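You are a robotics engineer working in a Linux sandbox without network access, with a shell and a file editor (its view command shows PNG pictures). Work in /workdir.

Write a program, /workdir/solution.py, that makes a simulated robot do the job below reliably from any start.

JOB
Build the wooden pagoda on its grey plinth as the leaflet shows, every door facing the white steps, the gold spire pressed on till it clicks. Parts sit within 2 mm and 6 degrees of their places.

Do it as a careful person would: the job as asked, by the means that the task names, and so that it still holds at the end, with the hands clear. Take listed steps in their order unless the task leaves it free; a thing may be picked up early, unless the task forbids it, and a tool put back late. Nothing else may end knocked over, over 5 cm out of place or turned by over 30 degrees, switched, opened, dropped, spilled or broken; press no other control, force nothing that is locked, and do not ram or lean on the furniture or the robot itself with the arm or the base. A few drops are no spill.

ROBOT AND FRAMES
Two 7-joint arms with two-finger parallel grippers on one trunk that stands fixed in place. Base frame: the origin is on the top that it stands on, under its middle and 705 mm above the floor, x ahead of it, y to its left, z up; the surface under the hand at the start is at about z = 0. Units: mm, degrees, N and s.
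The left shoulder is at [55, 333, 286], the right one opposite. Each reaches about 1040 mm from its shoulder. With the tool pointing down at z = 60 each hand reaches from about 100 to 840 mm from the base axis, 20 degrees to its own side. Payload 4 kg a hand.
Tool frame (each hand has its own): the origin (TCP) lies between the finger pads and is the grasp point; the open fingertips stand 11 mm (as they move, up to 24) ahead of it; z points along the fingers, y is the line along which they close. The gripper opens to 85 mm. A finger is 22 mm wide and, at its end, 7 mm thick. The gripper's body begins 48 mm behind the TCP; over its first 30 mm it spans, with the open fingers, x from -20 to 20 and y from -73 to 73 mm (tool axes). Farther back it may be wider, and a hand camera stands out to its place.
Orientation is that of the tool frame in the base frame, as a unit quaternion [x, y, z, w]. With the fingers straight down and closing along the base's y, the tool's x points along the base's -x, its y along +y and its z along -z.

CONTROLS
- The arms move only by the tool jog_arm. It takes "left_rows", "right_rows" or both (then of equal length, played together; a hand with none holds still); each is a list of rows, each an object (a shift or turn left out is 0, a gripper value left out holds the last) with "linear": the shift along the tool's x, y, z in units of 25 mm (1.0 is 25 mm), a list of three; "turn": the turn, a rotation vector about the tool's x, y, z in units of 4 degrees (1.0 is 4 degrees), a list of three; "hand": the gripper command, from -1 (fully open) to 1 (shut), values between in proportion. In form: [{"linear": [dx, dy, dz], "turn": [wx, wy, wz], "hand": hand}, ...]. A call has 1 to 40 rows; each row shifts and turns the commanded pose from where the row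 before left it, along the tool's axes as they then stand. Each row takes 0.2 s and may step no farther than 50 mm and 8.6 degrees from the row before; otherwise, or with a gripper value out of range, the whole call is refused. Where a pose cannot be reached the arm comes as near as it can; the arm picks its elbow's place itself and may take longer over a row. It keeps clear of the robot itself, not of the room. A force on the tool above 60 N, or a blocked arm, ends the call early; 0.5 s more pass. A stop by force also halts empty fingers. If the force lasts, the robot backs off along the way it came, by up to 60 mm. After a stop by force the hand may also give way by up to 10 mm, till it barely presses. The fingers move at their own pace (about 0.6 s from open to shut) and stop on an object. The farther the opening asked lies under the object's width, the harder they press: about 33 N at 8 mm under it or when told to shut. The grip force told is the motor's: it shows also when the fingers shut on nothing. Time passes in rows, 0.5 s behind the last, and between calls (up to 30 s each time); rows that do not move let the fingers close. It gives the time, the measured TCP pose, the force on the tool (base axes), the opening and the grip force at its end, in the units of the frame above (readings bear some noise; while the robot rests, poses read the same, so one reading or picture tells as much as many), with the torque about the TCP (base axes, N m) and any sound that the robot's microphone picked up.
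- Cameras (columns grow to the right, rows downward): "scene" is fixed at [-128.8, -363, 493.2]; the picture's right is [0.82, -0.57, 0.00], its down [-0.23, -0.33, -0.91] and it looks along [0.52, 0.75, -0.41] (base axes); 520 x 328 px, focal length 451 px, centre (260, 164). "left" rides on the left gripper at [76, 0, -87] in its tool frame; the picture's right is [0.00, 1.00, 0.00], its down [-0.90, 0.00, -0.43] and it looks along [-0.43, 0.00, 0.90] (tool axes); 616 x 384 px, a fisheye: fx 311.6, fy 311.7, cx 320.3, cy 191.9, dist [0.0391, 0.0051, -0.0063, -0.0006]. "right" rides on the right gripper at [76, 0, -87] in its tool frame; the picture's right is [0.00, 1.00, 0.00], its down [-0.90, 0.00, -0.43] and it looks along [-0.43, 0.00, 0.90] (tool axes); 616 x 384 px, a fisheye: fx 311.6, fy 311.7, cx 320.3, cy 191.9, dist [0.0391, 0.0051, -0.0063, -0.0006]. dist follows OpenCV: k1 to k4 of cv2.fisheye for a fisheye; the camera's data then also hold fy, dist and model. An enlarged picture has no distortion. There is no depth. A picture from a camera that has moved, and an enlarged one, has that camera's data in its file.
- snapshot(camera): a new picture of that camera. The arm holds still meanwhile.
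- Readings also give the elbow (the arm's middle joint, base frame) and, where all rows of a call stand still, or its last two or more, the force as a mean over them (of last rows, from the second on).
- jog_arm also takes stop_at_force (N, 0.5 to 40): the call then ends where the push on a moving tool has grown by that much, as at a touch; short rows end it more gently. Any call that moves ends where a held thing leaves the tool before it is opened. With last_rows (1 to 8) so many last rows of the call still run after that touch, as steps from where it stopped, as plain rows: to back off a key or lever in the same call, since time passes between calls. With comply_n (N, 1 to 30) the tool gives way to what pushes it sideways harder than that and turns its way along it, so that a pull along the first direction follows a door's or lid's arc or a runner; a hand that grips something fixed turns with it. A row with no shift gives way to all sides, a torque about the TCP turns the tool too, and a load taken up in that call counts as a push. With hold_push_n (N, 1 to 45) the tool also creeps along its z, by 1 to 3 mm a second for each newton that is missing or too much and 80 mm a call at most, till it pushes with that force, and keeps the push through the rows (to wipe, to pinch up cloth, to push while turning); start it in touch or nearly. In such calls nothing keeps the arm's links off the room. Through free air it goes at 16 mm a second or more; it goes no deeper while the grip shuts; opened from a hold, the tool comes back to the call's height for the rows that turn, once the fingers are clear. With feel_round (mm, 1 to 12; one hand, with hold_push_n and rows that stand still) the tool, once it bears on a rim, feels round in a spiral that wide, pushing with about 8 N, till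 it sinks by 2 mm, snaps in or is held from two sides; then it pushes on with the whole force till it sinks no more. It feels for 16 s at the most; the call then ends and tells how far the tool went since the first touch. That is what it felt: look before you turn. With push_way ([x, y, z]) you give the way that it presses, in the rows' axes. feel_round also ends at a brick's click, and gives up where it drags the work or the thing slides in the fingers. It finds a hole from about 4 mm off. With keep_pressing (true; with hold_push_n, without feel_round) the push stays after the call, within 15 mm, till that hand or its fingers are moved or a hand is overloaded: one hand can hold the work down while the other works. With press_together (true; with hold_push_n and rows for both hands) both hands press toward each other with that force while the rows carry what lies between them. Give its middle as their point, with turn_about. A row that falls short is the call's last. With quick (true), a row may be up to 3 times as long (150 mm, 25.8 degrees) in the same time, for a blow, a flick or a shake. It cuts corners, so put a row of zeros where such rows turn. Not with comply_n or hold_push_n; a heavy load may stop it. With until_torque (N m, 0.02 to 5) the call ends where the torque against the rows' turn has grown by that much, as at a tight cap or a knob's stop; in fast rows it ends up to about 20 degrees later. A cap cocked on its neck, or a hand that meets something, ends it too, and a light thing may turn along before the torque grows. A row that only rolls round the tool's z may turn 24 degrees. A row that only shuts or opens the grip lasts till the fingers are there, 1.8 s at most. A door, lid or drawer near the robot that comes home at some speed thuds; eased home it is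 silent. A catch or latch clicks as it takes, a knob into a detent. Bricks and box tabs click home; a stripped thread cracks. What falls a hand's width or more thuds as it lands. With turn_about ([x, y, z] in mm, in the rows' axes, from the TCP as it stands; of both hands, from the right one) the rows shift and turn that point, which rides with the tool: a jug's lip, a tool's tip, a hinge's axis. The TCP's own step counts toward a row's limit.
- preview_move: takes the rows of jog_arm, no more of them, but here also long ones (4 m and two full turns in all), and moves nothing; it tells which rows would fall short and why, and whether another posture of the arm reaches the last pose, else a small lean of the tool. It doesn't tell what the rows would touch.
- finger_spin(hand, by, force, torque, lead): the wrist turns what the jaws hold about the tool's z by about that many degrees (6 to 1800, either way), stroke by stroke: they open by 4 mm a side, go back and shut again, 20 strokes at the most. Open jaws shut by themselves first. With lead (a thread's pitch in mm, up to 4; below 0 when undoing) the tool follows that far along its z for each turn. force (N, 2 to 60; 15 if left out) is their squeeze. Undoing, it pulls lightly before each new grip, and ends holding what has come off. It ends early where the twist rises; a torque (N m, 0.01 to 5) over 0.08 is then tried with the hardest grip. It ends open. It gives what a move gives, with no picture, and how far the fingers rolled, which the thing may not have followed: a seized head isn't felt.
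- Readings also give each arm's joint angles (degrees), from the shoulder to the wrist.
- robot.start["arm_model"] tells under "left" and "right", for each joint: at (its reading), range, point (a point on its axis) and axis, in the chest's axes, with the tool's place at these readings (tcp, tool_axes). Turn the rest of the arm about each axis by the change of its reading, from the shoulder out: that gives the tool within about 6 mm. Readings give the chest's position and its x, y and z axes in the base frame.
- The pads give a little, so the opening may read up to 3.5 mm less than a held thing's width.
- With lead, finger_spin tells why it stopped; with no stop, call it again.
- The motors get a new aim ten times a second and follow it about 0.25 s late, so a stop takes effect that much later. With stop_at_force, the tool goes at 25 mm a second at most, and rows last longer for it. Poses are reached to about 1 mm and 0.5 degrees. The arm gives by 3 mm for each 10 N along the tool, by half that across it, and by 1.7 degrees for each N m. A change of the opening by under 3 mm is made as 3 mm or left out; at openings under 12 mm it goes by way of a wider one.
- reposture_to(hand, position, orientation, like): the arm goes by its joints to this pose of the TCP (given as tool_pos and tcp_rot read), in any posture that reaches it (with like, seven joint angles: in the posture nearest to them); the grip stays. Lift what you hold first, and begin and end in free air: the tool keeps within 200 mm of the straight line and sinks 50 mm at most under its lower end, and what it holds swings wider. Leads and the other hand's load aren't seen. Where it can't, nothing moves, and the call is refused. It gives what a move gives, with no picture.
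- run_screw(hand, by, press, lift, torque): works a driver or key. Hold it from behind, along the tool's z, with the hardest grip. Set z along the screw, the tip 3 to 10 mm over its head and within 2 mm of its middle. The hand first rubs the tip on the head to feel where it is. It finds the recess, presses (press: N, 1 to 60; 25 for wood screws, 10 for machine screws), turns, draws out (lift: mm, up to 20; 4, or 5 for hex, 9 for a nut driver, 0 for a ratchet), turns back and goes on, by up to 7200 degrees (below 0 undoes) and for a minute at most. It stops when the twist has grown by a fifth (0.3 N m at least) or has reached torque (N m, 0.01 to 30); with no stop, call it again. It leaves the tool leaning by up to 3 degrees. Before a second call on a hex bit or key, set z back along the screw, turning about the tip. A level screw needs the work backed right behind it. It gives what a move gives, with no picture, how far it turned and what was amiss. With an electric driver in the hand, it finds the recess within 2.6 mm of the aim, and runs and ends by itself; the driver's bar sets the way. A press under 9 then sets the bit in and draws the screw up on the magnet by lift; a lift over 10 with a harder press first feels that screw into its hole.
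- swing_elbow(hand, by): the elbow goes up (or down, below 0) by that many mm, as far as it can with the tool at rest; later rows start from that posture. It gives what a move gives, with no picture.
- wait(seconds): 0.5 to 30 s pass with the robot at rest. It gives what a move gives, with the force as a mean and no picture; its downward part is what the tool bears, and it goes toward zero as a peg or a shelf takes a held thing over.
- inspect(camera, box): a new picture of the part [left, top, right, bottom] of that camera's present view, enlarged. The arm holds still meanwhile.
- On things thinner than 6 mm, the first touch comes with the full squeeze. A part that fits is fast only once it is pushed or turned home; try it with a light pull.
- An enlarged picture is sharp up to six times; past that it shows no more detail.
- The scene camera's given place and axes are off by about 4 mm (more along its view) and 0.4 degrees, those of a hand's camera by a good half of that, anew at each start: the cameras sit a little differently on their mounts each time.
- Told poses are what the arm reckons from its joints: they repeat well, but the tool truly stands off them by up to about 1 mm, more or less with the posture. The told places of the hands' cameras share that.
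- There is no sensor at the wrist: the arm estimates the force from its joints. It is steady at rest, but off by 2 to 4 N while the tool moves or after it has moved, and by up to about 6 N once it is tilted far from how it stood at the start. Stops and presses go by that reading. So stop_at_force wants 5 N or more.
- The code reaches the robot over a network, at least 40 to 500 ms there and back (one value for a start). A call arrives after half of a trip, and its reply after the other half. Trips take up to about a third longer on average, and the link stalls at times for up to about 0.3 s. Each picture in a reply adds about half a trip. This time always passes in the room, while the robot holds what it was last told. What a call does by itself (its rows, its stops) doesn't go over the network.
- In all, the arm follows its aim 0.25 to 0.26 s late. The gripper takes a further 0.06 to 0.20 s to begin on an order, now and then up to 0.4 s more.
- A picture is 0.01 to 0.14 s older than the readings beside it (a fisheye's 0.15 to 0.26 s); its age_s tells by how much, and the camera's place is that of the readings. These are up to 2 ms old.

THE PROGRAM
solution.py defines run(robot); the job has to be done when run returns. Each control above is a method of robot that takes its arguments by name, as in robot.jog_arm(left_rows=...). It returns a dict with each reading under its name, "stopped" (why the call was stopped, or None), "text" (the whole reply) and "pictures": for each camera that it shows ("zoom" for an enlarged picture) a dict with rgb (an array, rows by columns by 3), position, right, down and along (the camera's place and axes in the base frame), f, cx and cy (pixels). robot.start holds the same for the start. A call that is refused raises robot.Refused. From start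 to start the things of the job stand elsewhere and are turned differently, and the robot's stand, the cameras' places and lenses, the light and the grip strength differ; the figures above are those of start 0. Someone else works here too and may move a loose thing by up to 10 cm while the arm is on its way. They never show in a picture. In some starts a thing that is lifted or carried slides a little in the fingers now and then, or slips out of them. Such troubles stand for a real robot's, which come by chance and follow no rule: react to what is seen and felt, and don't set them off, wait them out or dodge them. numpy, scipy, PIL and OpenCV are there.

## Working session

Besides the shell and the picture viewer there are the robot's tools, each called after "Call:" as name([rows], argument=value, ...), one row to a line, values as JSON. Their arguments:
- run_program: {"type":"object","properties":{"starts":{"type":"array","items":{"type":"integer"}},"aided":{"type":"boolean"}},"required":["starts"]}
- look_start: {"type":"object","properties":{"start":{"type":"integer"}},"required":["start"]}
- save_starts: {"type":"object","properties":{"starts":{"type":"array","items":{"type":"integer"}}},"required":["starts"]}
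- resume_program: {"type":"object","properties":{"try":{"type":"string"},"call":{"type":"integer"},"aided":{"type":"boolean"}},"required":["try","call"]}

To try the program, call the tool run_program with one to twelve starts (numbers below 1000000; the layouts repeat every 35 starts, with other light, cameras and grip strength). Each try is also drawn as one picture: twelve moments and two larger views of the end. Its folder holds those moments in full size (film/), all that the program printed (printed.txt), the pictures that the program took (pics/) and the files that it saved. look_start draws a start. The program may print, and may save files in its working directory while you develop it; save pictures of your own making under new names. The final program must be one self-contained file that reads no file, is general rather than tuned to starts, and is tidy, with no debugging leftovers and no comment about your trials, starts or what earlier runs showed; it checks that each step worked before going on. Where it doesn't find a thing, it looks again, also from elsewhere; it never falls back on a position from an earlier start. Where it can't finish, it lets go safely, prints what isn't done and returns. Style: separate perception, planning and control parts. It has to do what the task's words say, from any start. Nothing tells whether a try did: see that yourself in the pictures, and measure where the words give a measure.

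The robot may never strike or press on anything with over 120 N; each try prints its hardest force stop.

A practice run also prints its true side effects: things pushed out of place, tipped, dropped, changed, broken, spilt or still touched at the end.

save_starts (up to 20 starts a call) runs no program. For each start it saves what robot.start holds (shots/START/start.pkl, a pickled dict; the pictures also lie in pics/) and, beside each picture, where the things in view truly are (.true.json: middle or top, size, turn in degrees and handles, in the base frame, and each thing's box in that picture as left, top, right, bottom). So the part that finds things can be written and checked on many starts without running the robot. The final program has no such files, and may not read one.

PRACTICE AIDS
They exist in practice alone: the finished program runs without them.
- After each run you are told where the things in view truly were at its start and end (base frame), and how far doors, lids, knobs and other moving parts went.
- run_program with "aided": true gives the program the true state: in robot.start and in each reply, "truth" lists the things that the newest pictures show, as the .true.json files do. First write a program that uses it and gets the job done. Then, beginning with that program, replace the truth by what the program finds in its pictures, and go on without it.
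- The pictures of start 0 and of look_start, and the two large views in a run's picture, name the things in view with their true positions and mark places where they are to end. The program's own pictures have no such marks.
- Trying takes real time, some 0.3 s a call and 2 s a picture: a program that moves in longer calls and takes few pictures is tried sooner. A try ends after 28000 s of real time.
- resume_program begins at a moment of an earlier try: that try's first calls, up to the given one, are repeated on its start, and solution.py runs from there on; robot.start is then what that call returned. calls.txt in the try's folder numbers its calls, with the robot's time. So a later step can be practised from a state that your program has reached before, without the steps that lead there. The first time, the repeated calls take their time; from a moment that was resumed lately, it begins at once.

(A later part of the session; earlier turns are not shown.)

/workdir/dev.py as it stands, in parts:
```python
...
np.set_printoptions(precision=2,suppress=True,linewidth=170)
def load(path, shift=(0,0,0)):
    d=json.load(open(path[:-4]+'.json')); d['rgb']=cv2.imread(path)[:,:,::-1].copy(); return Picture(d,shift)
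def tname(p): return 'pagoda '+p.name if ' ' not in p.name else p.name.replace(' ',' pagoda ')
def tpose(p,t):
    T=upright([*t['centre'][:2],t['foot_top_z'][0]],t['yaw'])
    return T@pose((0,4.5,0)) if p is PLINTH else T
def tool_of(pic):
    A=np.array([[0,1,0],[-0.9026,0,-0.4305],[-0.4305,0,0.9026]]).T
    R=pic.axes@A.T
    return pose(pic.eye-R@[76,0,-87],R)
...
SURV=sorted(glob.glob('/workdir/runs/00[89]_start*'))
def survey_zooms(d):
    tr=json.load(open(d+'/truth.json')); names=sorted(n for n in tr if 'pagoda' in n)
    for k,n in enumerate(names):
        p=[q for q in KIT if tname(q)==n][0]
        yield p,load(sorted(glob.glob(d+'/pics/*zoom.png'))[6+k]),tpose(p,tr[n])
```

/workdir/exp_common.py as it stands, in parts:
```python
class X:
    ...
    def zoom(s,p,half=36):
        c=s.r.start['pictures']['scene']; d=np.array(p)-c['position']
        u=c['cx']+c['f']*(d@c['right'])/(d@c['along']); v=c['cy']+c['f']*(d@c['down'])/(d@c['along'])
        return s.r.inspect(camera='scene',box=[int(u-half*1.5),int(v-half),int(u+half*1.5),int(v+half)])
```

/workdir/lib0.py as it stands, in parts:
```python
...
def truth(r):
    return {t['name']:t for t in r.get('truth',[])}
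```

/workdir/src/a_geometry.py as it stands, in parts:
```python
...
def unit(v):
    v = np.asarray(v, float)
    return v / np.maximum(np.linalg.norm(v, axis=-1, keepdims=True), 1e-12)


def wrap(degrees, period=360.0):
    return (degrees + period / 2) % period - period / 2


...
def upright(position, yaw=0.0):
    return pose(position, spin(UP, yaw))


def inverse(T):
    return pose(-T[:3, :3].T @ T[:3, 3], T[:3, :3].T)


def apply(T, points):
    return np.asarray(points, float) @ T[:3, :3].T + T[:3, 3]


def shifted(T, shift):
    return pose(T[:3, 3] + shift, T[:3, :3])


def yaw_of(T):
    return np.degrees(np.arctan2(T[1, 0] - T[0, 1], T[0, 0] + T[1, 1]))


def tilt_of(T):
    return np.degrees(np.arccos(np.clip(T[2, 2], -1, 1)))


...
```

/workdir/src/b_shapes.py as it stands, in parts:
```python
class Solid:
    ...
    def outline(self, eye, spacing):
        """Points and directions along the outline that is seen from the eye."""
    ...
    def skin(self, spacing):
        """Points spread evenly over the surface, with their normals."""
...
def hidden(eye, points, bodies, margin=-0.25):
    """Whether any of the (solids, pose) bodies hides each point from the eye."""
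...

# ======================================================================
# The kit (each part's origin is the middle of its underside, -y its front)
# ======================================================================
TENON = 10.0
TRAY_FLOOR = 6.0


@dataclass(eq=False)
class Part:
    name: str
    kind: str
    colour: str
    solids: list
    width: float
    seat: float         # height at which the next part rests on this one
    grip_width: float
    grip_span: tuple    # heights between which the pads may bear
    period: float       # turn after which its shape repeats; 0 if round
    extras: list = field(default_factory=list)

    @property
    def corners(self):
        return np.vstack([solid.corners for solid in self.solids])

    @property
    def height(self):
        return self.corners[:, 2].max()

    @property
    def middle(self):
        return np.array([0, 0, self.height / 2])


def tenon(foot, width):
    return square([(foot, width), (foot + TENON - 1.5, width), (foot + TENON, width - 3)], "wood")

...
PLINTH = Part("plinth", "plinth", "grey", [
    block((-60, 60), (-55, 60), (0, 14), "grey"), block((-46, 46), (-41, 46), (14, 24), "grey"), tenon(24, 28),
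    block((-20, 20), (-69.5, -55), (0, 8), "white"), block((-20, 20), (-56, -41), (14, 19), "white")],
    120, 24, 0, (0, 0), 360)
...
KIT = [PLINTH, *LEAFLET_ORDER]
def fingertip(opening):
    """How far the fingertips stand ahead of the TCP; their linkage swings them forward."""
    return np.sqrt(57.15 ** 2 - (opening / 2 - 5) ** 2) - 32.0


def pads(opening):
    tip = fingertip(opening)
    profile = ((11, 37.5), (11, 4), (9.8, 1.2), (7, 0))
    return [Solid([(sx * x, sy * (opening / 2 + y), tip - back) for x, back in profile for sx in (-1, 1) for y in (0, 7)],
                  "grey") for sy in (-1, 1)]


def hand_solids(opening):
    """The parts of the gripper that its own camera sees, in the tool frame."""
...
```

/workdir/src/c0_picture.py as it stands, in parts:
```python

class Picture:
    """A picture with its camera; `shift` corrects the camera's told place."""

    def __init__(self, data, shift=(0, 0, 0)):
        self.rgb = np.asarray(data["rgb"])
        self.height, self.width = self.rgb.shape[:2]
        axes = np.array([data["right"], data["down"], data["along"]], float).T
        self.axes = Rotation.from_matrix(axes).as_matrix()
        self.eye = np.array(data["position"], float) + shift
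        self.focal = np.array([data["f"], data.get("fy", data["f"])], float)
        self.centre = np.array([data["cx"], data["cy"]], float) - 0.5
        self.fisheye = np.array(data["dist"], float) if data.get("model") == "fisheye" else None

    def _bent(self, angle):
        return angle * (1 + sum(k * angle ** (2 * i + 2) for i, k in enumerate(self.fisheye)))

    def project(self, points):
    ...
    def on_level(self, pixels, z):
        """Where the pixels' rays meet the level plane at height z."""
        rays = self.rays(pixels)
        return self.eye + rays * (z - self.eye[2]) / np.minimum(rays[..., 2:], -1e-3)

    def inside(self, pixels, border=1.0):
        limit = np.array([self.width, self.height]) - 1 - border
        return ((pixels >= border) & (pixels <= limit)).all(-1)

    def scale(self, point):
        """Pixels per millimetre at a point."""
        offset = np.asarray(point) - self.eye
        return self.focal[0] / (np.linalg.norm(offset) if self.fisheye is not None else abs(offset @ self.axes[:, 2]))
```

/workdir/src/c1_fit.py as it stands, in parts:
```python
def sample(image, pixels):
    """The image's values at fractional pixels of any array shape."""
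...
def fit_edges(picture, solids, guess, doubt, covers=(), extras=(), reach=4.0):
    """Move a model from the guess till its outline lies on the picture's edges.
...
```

```bash
cd /workdir; sed -i 's/profile = ((11, 37.5), (11, 4), (9.8, 1.2), (7, 0))/profile = ((10.8, 37.5), (10.8, 4), (9.6, 1.2), (6.8, 0))/' src/b_shapes.py
python3 - <<'E'
s=open('/workdir/src/c0_picture.py').read()
s=s.replace('''

class Picture:
    """A picture with its camera; `shift` corrects the camera's told place."""

    def __init__(self, data, shift=(0, 0, 0)):
        self.rgb = np.asarray(data["rgb"])
''','''

# ======================================================================
# Perception
# ======================================================================
def ramp(values, zero, one):
    return np.clip((values - zero) / (one - zero), 0, 1)


class Picture:
    """A picture with its camera; `white` is the colour that a neutral grey has in it."""

    def __init__(self, data, white=(1, 1, 1)):
        self.rgb = np.asarray(data["rgb"]).astype(np.float32) * np.float32(np.mean(white) / np.array(white))
''').replace('''np.array(data["position"], float) + shift''','''np.array(data["position"], float)''')
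s=s.replace('''    def _bent(''','''    @property
    def pose(self):
        return pose(self.eye, self.axes)

    @functools.cached_property
    def colours(self):
        """How surely each pixel has each of the kit's colours, from 0 to 1."""
        r, g, b = np.log(cv2.GaussianBlur(self.rgb, (0, 0), 1.2) + 2).transpose(2, 0, 1)
        warm, yellow = r - g, g - b
        return {"red": ramp(warm, 0.30, 0.45) * ramp(yellow, 0.80, 0.60),
                "green": ramp(warm, -0.06, -0.20) * ramp(yellow, 0.03, 0.15),
                "gold": ramp(yellow, 0.50, 0.66) * ramp(warm, -0.08, 0.02) * ramp(warm, 0.70, 0.55),
                "grey": ramp(yellow, 0.27, 0.17) * ramp(np.abs(warm), 0.22, 0.13)}

    def _bent(''')
open('/workdir/src/c0_picture.py','w').write(s)
s=open('/workdir/src/a_geometry.py').read()
open('/workdir/src/a_geometry.py','w').write('import functools\n'+s)
s=open('/workdir/dev.py').read()
s=s.replace("def load(path, shift=(0,0,0)):","def load(path, white=(1,1,1)):").replace("Picture(d,shift)","Picture(d,white)")
open('/workdir/dev.py','w').write(s)
E
cat > src/c2_find.py <<'E'


@functools.cache
def skin_of(part):
    """Surface points of a part, and which of them have its main colour."""
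    spacing = part.width / 10
    skins = [solid.skin(spacing)[0] for solid in part.solids]
    own = (part.colour, "white")
    return np.vstack(skins), np.concatenate([np.full(len(p), s.colour in own) for s, p in zip(part.solids, skins)])


def colour_pattern(part, T, eye):
    """Points that should show the part's colour, and points on and around it that should not."""
    eye = apply(inverse(T), eye)
    points, coloured = skin_of(part)
    seen = ~hidden(eye, points, [(part.solids + part.extras, np.eye(4))])
    rims = []
    for solid in part.solids:
        rim, directions = solid.outline(eye, part.width / 12)
        across = unit(np.cross(directions, rim - eye))
        rims.append(rim + across * np.sign((across * (rim - solid.middle)).sum(1))[:, None] * (1.5 + 0.03 * part.width))
    rim = np.vstack(rims)
    rim = rim[~hidden(eye, eye + 2 * (rim - eye), [(part.solids, np.eye(4))], 1.0)]
    return apply(T, points[seen & coloured]), apply(T, np.vstack([points[seen & ~coloured], rim]))


def colour_scores(picture, part, T, shifts, covers=()):
    """How well the part's colour pattern matches at each shift of its pose; 1 is perfect."""
    means = []
    for points in colour_pattern(part, T, picture.eye):
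        points = points[~hidden(picture.eye, points, covers, 1.0)]
        pixels = picture.project(points + np.reshape(shifts, (-1, 1, 3)))
        shown = picture.inside(pixels)
        means.append((sample(picture.colours[part.colour], pixels) * shown).sum(1) / np.maximum(shown.sum(1), 0.5 * len(points) + 1))
    return means[0] - means[1]


def match_colour(picture, part, guess, radius, yaws=(0,), covers=()):
    """The best score and pose among level shifts and turns of the guess."""
    step = max(1.0, part.width / 20, radius / 12)
    line = np.arange(-np.ceil(radius / step), np.ceil(radius / step) + 1) * step
    shifts = np.array([(x, y, 0) for x in line for y in line])
    middle, best = apply(guess, part.middle), (-1.0, guess)
    for yaw in yaws:
        T = upright(middle, yaw) @ upright(-middle) @ guess
        scores = colour_scores(picture, part, T, shifts, covers) - 0.01 * np.linalg.norm(shifts, axis=1) / max(radius, 1)
        best = max(best, (scores.max(), shifted(T, shifts[scores.argmax()])), key=lambda found: found[0])
    return best


def all_yaws(part, T):
    """The turns about the vertical that give a part in this pose a new look."""
    period = part.period if tilt_of(T) < 5 else 360
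    return np.arange(0, max(period, 1), 10)


def colour_patches(picture, part, floor):
    """Middles and half sizes of the patches that could be the part."""
    mask = (picture.colours[part.colour] > 0.5).astype(np.uint8)
    ahead = picture.on_level(np.array([picture.width, picture.height]) / 2, floor)
    gap = np.ones((2 * int(picture.scale(ahead) * (2.5 if part.extras else 0)) + 1,) * 2, np.uint8)
    speck = np.ones((2 * int(picture.scale(ahead) * part.width / 12) + 1,) * 2, np.uint8)
    mask = cv2.morphologyEx(cv2.morphologyEx(mask, cv2.MORPH_CLOSE, gap), cv2.MORPH_OPEN, speck)
    for contour in cv2.findContours(mask, cv2.RETR_LIST, cv2.CHAIN_APPROX_SIMPLE)[0]:
        ground = picture.on_level(cv2.convexHull(contour)[:, 0], floor + part.height / 3)
        area = cv2.contourArea(ground[:, :2].astype(np.float32)) if len(ground) > 2 else 0
        if 0.4 < area / part.width ** 2 < 6:
            yield (ground.min(0) + ground.max(0)) / 2, np.ptp(ground, axis=0).max() / 2


def candidates(picture, part, stances, covers=()):
    """Scores and rough poses of what looks like the part, for each way that it may lie."""
    for middle, half in colour_patches(picture, part, TRAY_FLOOR / 2):
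        for stance in stances:
            guess = shifted(stance, (middle - apply(stance, part.middle)) * [1, 1, 0])
            radius = 8 + max(0, half - part.width / 2) * 0.7
            score, T = match_colour(picture, part, guess, radius, all_yaws(part, stance), covers)
            if score > 0.45:
                yield score, T


@dataclass
class Sighting:
    pose: np.ndarray
    colour: float
    agreement: float
    coverage: float

    @property
    def quality(self):
        return self.colour + self.agreement

    @property
    def good(self):
        return self.colour > 0.55 and self.agreement > 0.55 and self.quality > 1.3 and self.coverage > 0.4


def measure(picture, part, guess, doubt, covers=(), reach=4.0):
    """Fit the part's outline near the guess and judge the result."""
    fit = fit_edges(picture, part.solids, guess, doubt, covers, part.extras, reach)
    return Sighting(fit.pose, colour_scores(picture, part, fit.pose, np.zeros(3), covers)[0], fit.agreement, fit.coverage)


def wall_kinds(picture, part, T, covers=()):
    """'door', 'window' or None for a storey's front, right, back and left wall."""
    kinds = []
    for yaw in (0, 90, 180, 270):
        wall = T @ upright((0, 0, 0), yaw) @ pose((0, -part.width / 2, 0))

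        def patch(xs, zs):
            return apply(wall, [(x * part.width, 0, z) for x in xs for z in zs])

        across = np.linspace(-0.1, 0.1, 9)
        patches = patch(across, (4, 5.5, 7)), patch(across, np.linspace(14, 21, 8)), patch((-0.38, 0.38), np.linspace(6, 26, 8))
        points = np.vstack(patches)
        facing = unit(picture.eye - wall[:3, 3]) @ -wall[:3, 1]
        if facing < 0.17 or hidden(picture.eye, points, covers, 1.0).any() or not picture.inside(picture.project(points)).all():
            kinds.append(None)
            continue
        foot, middle, side = (np.log(sample(picture.rgb, picture.project(p)).mean(0) + 2) for p in patches)
        foot, middle = foot - side, middle - side
        if foot[0] < -0.25 and middle[0] < -0.25:
            kinds.append("door")
        elif foot[0] > -0.2 and middle[1] > 0.3 and middle[0] > -0.05:
            kinds.append("window")
        else:
            kinds.append(None)
    return kinds


def read_fingers(picture, tool, opening):
    """From the open pads: the camera's misplacement (tool axes) and the colour of grey."""
    fit = max((fit_edges(picture, pads(opening), tool @ pose((0, 0, depth)), [4, 4, 4, 0, 0, 0]) for depth in (-4, 0, 4)),
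              key=lambda found: found.agreement)
    tip = fingertip(opening)
    sides = [(10.8, s * (opening / 2 + y), tip - back) for s in (-1, 1) for y in (3.5, 4.5, 5.5) for back in range(7, 33)]
    white = sample(picture.rgb, picture.project(apply(fit.pose, sides))).mean(0)
    return fit.agreement, -apply(inverse(tool), fit.pose[:3, 3]), white
E
cat >> dev.py <<'E'
def calib(path):
    pic=load(path); return read_fingers(pic,tool_of(pic),85.2)
def loadc(path,cal):
    pic=load(path,cal[2]); pic.eye=pic.eye+tool_of(pic)[:3,:3]@cal[1]; return pic
E
cat > t4.py <<'E'
exec(open('dev.py').read())
import time
for d in SURV:
    z=sorted(glob.glob(d+'/pics/*zoom.png')); cal=[calib(z[2]),calib(z[5])]
    tr=json.load(open(d+'/truth.json')); names=sorted(n for n in tr if 'pagoda' in n)
    tiles=[loadc(z[k],cal[0]) for k in (0,1)]; t=time.time(); out=[]; out2=[]
    for p in KIT:
        Tt=tpose(p,tr[tname(p)]); c=[]
        for pic in tiles:
            c+=list(candidates(pic,p,[pose((0,0,0 if p is PLINTH else 6))],[(hand_solids(85),tool_of(pic))]))
        c.sort(key=lambda x:-x[0]); ok=[s for s,T in c if np.linalg.norm(T[:2,3]-Tt[:2,3])<15]; bad=[s for s,T in c if np.linalg.norm(T[:2,3]-Tt[:2,3])>=15]
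        out.append(f"{p.name[0]}{p.kind[:2]} {max(ok,default=0):.2f}/{max(bad,default=0):.2f}")
        pic=loadc(z[6+names.index(tname(p))],cal[0 if Tt[1,3]>0 else 1])
        s,T=match_colour(pic,p,Tt,14,np.arange(0,max(p.period,1),90) if p is PLINTH else (0,)); m=measure(pic,p,T,[8,8,2,0,0,5])
        out2.append(f"{p.name[0]}{p.kind[:2]} {m.colour:.2f},{m.agreement:.2f} {np.linalg.norm(m.pose[:2,3]-Tt[:2,3]):.0f}mm{wrap(yaw_of(m.pose)-yaw_of(Tt)):+.0f}"+(' '+''.join((k or '-')[0] for k in wall_kinds(pic,p,m.pose)) if p.kind=='storey' else ''))
    print(d[-7:],' '.join(out),round(time.time()-t,1)); print('    ','|'.join(out2))
E
python3 t4.py
```

```text
_start2 ppl 0.81/0.78 lst 0.64/0.61 lro 0.80/0.53 mst 0.61/0.53 mro 0.80/0.49 sst 0.54/0.75 sro 0.76/0.60 ssp 0.88/0.50 5.7
     ppl 0.86,0.41 6mm+90|lst 0.71,0.99 4mm-0 dw--|lro 0.96,0.99 3mm-0|mst 0.72,0.97 2mm-0 ---w|mro 0.96,1.00 2mm-0|sst 0.61,1.00 2mm-0 --w-|sro 0.99,0.93 3mm-0|ssp 0.88,0.98 1mm+3
start11 ppl 0.85/0.67 lst 0.79/0.62 lro 0.64/0.00 mst 0.62/0.62 mro 0.69/0.57 sst 0.72/0.66 sro 0.78/0.52 ssp 0.61/0.55 5.0
     ppl 0.88,0.38 1mm-90|lst 0.76,0.97 2mm+0 ----|lro 0.99,1.00 2mm+0|mst 0.73,0.99 2mm-0 ----|mro 0.99,1.00 2mm-0|sst 0.65,1.00 2mm-0 --w-|sro 0.97,0.91 2mm+0|ssp 0.76,0.80 2mm+0
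start12 ppl 0.89/0.66 lst 0.76/0.48 lro 0.80/0.00 mst 0.59/0.58 mro 0.70/0.60 sst 0.66/0.54 sro 0.71/0.52 ssp 0.82/0.46 4.9
     ppl 0.97,0.70 2mm-1|lst 0.82,1.00 3mm-0 -ww-|lro 0.99,0.99 2mm-0|mst 0.75,0.94 1mm+0 ----|mro 0.99,1.00 1mm-0|sst 0.70,0.99 1mm+0 ----|sro 0.97,0.94 3mm-0|ssp 0.79,0.86 2mm-1
start18 ppl 0.75/0.89 lst 0.69/0.57 lro 0.00/0.57 mst 0.60/0.57 mro 0.85/0.48 sst 0.58/0.54 sro 0.78/0.51 ssp 0.82/0.47 5.1
     ppl 0.81,0.33 6mm+90|lst 0.72,0.82 6mm+1 dw--|lro 0.90,0.71 7mm-0|mst 0.66,0.90 6mm+0 ---w|mro 0.95,0.87 6mm+0|sst 0.63,0.98 7mm+0 --w-|sro 0.90,0.69 6mm-0|ssp 0.86,0.95 8mm-0
start24 ppl 0.77/0.82 lst 0.64/0.64 lro 0.79/0.00 mst 0.61/0.65 mro 0.85/0.51 sst 0.54/0.62 sro 0.79/0.51 ssp 0.87/0.51 5.2
     ppl 0.96,0.82 2mm+1|lst 0.74,0.99 4mm-0 -w--|lro 0.97,0.97 5mm-0|mst 0.61,0.99 3mm+0 d--w|mro 0.96,0.85 2mm+0|sst 0.67,0.95 2mm+0 ----|sro 0.93,0.85 4mm-0|ssp 0.89,0.97 5mm-1
_start3 ppl 0.73/0.61 lst 0.78/0.55 lro 0.85/0.51 mst 0.77/0.57 mro 0.78/0.55 sst 0.66/0.56 sro 0.88/0.62 ssp 0.71/0.45 4.7
     ppl 0.92,0.62 5mm+0|lst 0.74,0.99 4mm-1 dw--|lro 0.98,0.97 3mm-1|mst 0.72,0.98 4mm+0 ---w|mro 0.95,0.90 4mm-0|sst 0.69,0.98 4mm-0 ---w|sro 1.00,0.85 4mm-1|ssp 0.75,0.96 3mm+0
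start31 ppl 0.88/0.88 lst 0.79/0.47 lro 0.79/0.47 mst 0.58/0.54 mro 0.68/0.52 sst 0.00/0.61 sro 0.71/0.56 ssp 0.63/0.00 4.9
     ppl 0.94,0.62 1mm-0|lst 0.85,1.00 5mm+0 -ww-|lro 0.99,0.87 3mm+0|mst 0.65,0.93 1mm-1 ---w|mro 0.97,0.89 0mm-1|sst 0.50,0.95 0mm-0 --w-|sro 0.85,0.70 3mm+0|ssp 0.77,0.93 4mm+1
start33 ppl 0.89/0.91 lst 0.77/0.58 lro 0.87/0.50 mst 0.66/0.54 mro 0.81/0.50 sst 0.62/0.61 sro 0.84/0.51 ssp 0.88/0.47 4.8
     ppl 0.88,0.34 6mm-0|lst 0.72,0.99 5mm-0 dw--|lro 0.98,0.99 4mm-0|mst 0.74,0.99 3mm+0 ---w|mro 0.98,1.00 3mm+0|sst 0.72,1.00 3mm+0 ---w|sro 0.99,0.93 4mm-0|ssp 0.89,0.98 4mm+3
_start7 ppl 0.83/0.66 lst 0.76/0.59 lro 0.65/0.00 mst 0.59/0.61 mro 0.79/0.56 sst 0.69/0.68 sro 0.70/0.52 ssp 0.64/0.55 3.6
     ppl 0.92,0.70 1mm+1|lst 0.84,1.00 7mm-0 --w-|lro 1.00,1.00 6mm-0|mst 0.64,0.99 3mm+1 ----|mro 0.99,1.00 3mm+1|sst 0.55,0.99 3mm+0 ----|sro 0.85,0.94 7mm-0|ssp 0.77,0.82 6mm+1
```

```bash
cd /workdir && ls && wc -l src/*.py && cat src/a_geometry.py src/b_shapes.py
```

```text
dev.py
dims.py
exp_common.py
k0.py
lib0.py
m2.py
mont.py
pics
runs
shots
solution.py
src
start0
t1.py
t2.py
t3.py
t4.py
tab.py
tk.py
v
   75 src/a_geometry.py
  162 src/b_shapes.py
   69 src/c0_picture.py
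   92 src/c1_fit.py
  138 src/c2_find.py
   76 src/d_kinematics.py
  612 total
import functools
import itertools
from dataclasses import dataclass, field

import cv2
import numpy as np
from scipy.spatial import ConvexHull
from scipy.spatial.transform import Rotation

# ======================================================================
# Geometry
# ======================================================================
UP = np.array([0.0, 0.0, 1.0])
POINTING_DOWN = np.diag([-1.0, 1.0, -1.0])


def unit(v):
    v = np.asarray(v, float)
    return v / np.maximum(np.linalg.norm(v, axis=-1, keepdims=True), 1e-12)


def wrap(degrees, period=360.0):
    return (degrees + period / 2) % period - period / 2


def spin(axis, degrees):
    """Rotation matrices about one axis, for one angle or an array of them."""
    x, y, z = axis
    cross = np.array([[0, -z, y], [z, 0, -x], [-y, x, 0]], float)
    a = np.radians(degrees)[..., None, None]
    return np.eye(3) + np.sin(a) * cross + (1 - np.cos(a)) * (cross @ cross)


def pose(position=(0, 0, 0), rotation=np.eye(3)):
    T = np.eye(4)
    T[:3, :3], T[:3, 3] = rotation, position
    return T


def upright(position, yaw=0.0):
    return pose(position, spin(UP, yaw))


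def inverse(T):
    return pose(-T[:3, :3].T @ T[:3, 3], T[:3, :3].T)


def apply(T, points):
    return np.asarray(points, float) @ T[:3, :3].T + T[:3, 3]


def shifted(T, shift):
    return pose(T[:3, 3] + shift, T[:3, :3])


def yaw_of(T):
    return np.degrees(np.arctan2(T[1, 0] - T[0, 1], T[0, 0] + T[1, 1]))


def tilt_of(T):
    return np.degrees(np.arccos(np.clip(T[2, 2], -1, 1)))


def turn_between(A, B):
    """Rotation vector in degrees that takes frame A to frame B, in A's axes."""
    return np.degrees(Rotation.from_matrix(A[:3, :3].T @ B[:3, :3]).as_rotvec())


def turned(degrees):
    return Rotation.from_rotvec(np.radians(degrees)).as_matrix()


def tool_axes(yaw, pitch=0.0):
    """Fingers down, turned about the vertical, then leant about the closing line."""
    return spin(UP, yaw) @ POINTING_DOWN @ spin((0, 1, 0), pitch)


class Solid:
    """A convex body of one colour: the hull of its corners."""

    def __init__(self, corners, colour):
        self.corners, self.colour = np.asarray(corners, float), colour
        hull = ConvexHull(self.corners)
        self.middle = self.corners.mean(0)
        self.triangles, self.facets = self.corners[hull.simplices], hull.equations
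        self.planes = np.unique(hull.equations.round(5), axis=0)
        pairs = [(i, j, np.delete(hull.simplices[i], k)) for i, row in enumerate(hull.neighbors)
                 for k, j in enumerate(row) if i < j]
        self.sides = np.array([p[:2] for p in pairs])
        self.edges = self.corners[np.array([p[2] for p in pairs])]

    def outline(self, eye, spacing):
        """Points and directions along the outline that is seen from the eye."""
        facing = self.facets[:, :3] @ eye + self.facets[:, 3] > 0
        a, b = self.edges[facing[self.sides[:, 0]] != facing[self.sides[:, 1]]].transpose(1, 0, 2)
        lengths = np.linalg.norm(b - a, axis=1)
        ends = np.cumsum(lengths)
        along = np.arange(spacing / 2, ends[-1] if len(ends) else 0, spacing)
        i = np.searchsorted(ends, along)
        directions = unit(b - a)[i]
        return b[i] - directions * (ends[i] - along)[:, None], directions

    def skin(self, spacing):
        """Points spread evenly over the surface, with their normals."""
        a, b, c = self.triangles.transpose(1, 0, 2)
        ends = np.cumsum(np.linalg.norm(np.cross(b - a, c - a), axis=1) / 2)
        i = np.searchsorted(ends, np.arange(0.5, ends[-1] / spacing ** 2) * spacing ** 2)
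        u, v = (np.arange(len(i)) * np.array([[0.754878], [0.569840]]) + 0.5) % 1
        u, v = np.where(u + v > 1, [1 - u, 1 - v], [u, v])
        return a[i] + u[:, None] * (b - a)[i] + v[:, None] * (c - a)[i], self.facets[i, :3]

    def hides(self, eye, points, margin=-0.25):
        """Whether the body, grown by the margin, stands between the eye and each point."""
        start = self.planes[:, :3] @ eye + self.planes[:, 3] - margin
        rate = (points - eye) @ self.planes[:, :3].T
        rate[np.abs(rate) < 1e-9] = 1e-9
        t = -start / rate
        return np.where(rate < 0, t, 0).max(1).clip(0) < np.where(rate > 0, t, 1).min(1).clip(None, 1)

    def distance(self, points):
        """Distance of the points from the body; somewhat short off its edges."""
        return (points @ self.planes[:, :3].T + self.planes[:, 3]).max(-1)


def block(x, y, z, colour):
    return Solid(list(itertools.product(x, y, z)), colour)


def square(profile, colour):
    """A square body through (height, width) pairs."""
    return Solid([(sx * w / 2, sy * w / 2, z) for z, w in profile for sx in (-1, 1) for sy in (-1, 1)], colour)


def lathed(profile, colour):
    """A round body through (height, diameter) pairs."""
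    angles = np.linspace(0, 2 * np.pi, 24, endpoint=False)
    return Solid([(d / 2 * np.cos(a), d / 2 * np.sin(a), z) for z, d in profile for a in angles], colour)


def hidden(eye, points, bodies, margin=-0.25):
    """Whether any of the (solids, pose) bodies hides each point from the eye."""
    result = np.zeros(len(points), bool)
    for solids, T in bodies:
        back = inverse(T)
        local_eye, local = apply(back, eye), apply(back, points)
        for solid in solids:
            result |= solid.hides(local_eye, local, margin)
    return result


# ======================================================================
# The kit (each part's origin is the middle of its underside, -y its front)
# ======================================================================
TENON = 10.0
TRAY_FLOOR = 6.0


@dataclass(eq=False)
class Part:
    name: str
    kind: str
    colour: str
    solids: list
    width: float
    seat: float         # height at which the next part rests on this one
    grip_width: float
    grip_span: tuple    # heights between which the pads may bear
    period: float       # turn after which its shape repeats; 0 if round
    extras: list = field(default_factory=list)

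    @property
    def corners(self):
        return np.vstack([solid.corners for solid in self.solids])

    @property
    def height(self):
        return self.corners[:, 2].max()

    @property
    def middle(self):
        return np.array([0, 0, self.height / 2])


def tenon(foot, width):
    return square([(foot, width), (foot + TENON - 1.5, width), (foot + TENON, width - 3)], "wood")


def storey(size, width, tenon_width):
    solids = [square([(0, width), (34, width)], "red"), tenon(34, tenon_width)]
    return Part(f"{size} storey", "storey", "red", solids, width, 34, width, (8, 34), 90)


def roof(size, width, collar, top):
    solids = [square([(0, width), (4, width), (16, collar + 2)], "green"),
              square([(16, collar), (26, collar)], "gold"), *top]
    inner, outer = collar / 2 + 1, width / 2 + 1
    ribs = [Solid(apply(upright((0, 0, 0), yaw), [(r + s, r - s, z + up) for r, z in ((inner, 15), (outer, 5))
                                                  for s in (-1.5, 1.5) for up in (0, 4)]), "gold")
            for yaw in (0, 90, 180, 270)]
    return Part(f"{size} roof", "roof", "green", solids, width, 26, collar, (17.5, 26), 90, ribs)


PLINTH = Part("plinth", "plinth", "grey", [
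    block((-60, 60), (-55, 60), (0, 14), "grey"), block((-46, 46), (-41, 46), (14, 24), "grey"), tenon(24, 28),
    block((-20, 20), (-69.5, -55), (0, 8), "white"), block((-20, 20), (-56, -41), (14, 19), "white")],
    120, 24, 0, (0, 0), 360)
SPIRE = Part("spire", "spire", "gold", [
    lathed([(0, 20), (16, 20), (19, 12)], "gold"), lathed([(19, 11), (23, 16), (27, 9)], "gold"),
    lathed([(27, 8), (30, 11), (40, 2)], "gold")], 20, 40, 20, (3, 16), 0)
PIN = [lathed([(26, 11), (27, 11)], "wood"), lathed([(27, 6), (35, 6), (36, 4)], "wood")]
LEAFLET_ORDER = [
    storey("large", 56, 28), roof("large", 100, 34, [tenon(26, 24)]),
    storey("medium", 48, 24), roof("medium", 86, 30, [tenon(26, 20)]),
    storey("small", 40, 20), roof("small", 72, 26, PIN), SPIRE]
KIT = [PLINTH, *LEAFLET_ORDER]


def fingertip(opening):
    """How far the fingertips stand ahead of the TCP; their linkage swings them forward."""
    return np.sqrt(57.15 ** 2 - (opening / 2 - 5) ** 2) - 32.0


def pads(opening):
    tip = fingertip(opening)
    profile = ((10.8, 37.5), (10.8, 4), (9.6, 1.2), (6.8, 0))
    return [Solid([(sx * x, sy * (opening / 2 + y), tip - back) for x, back in profile for sx in (-1, 1) for y in (0, 7)],
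                  "grey") for sy in (-1, 1)]


def hand_solids(opening):
    """The parts of the gripper that its own camera sees, in the tool frame."""
    tip, half = fingertip(opening), opening / 2
    fingers = [block((-11, 11), (s * (half + 6), s * (half + 14)), (tip - 40, tip - 6), "black") for s in (-1, 1)]
    links = [Solid([(x, s * y, z) for x in (-19, 19) for y, z in
                    ((half - 2, tip - 40), (half + 30, tip - 36), (half + 32, tip - 52), (70, -85), (10, -85))], "black")
             for s in (-1, 1)]
    return [*pads(opening), *fingers, *links]
```

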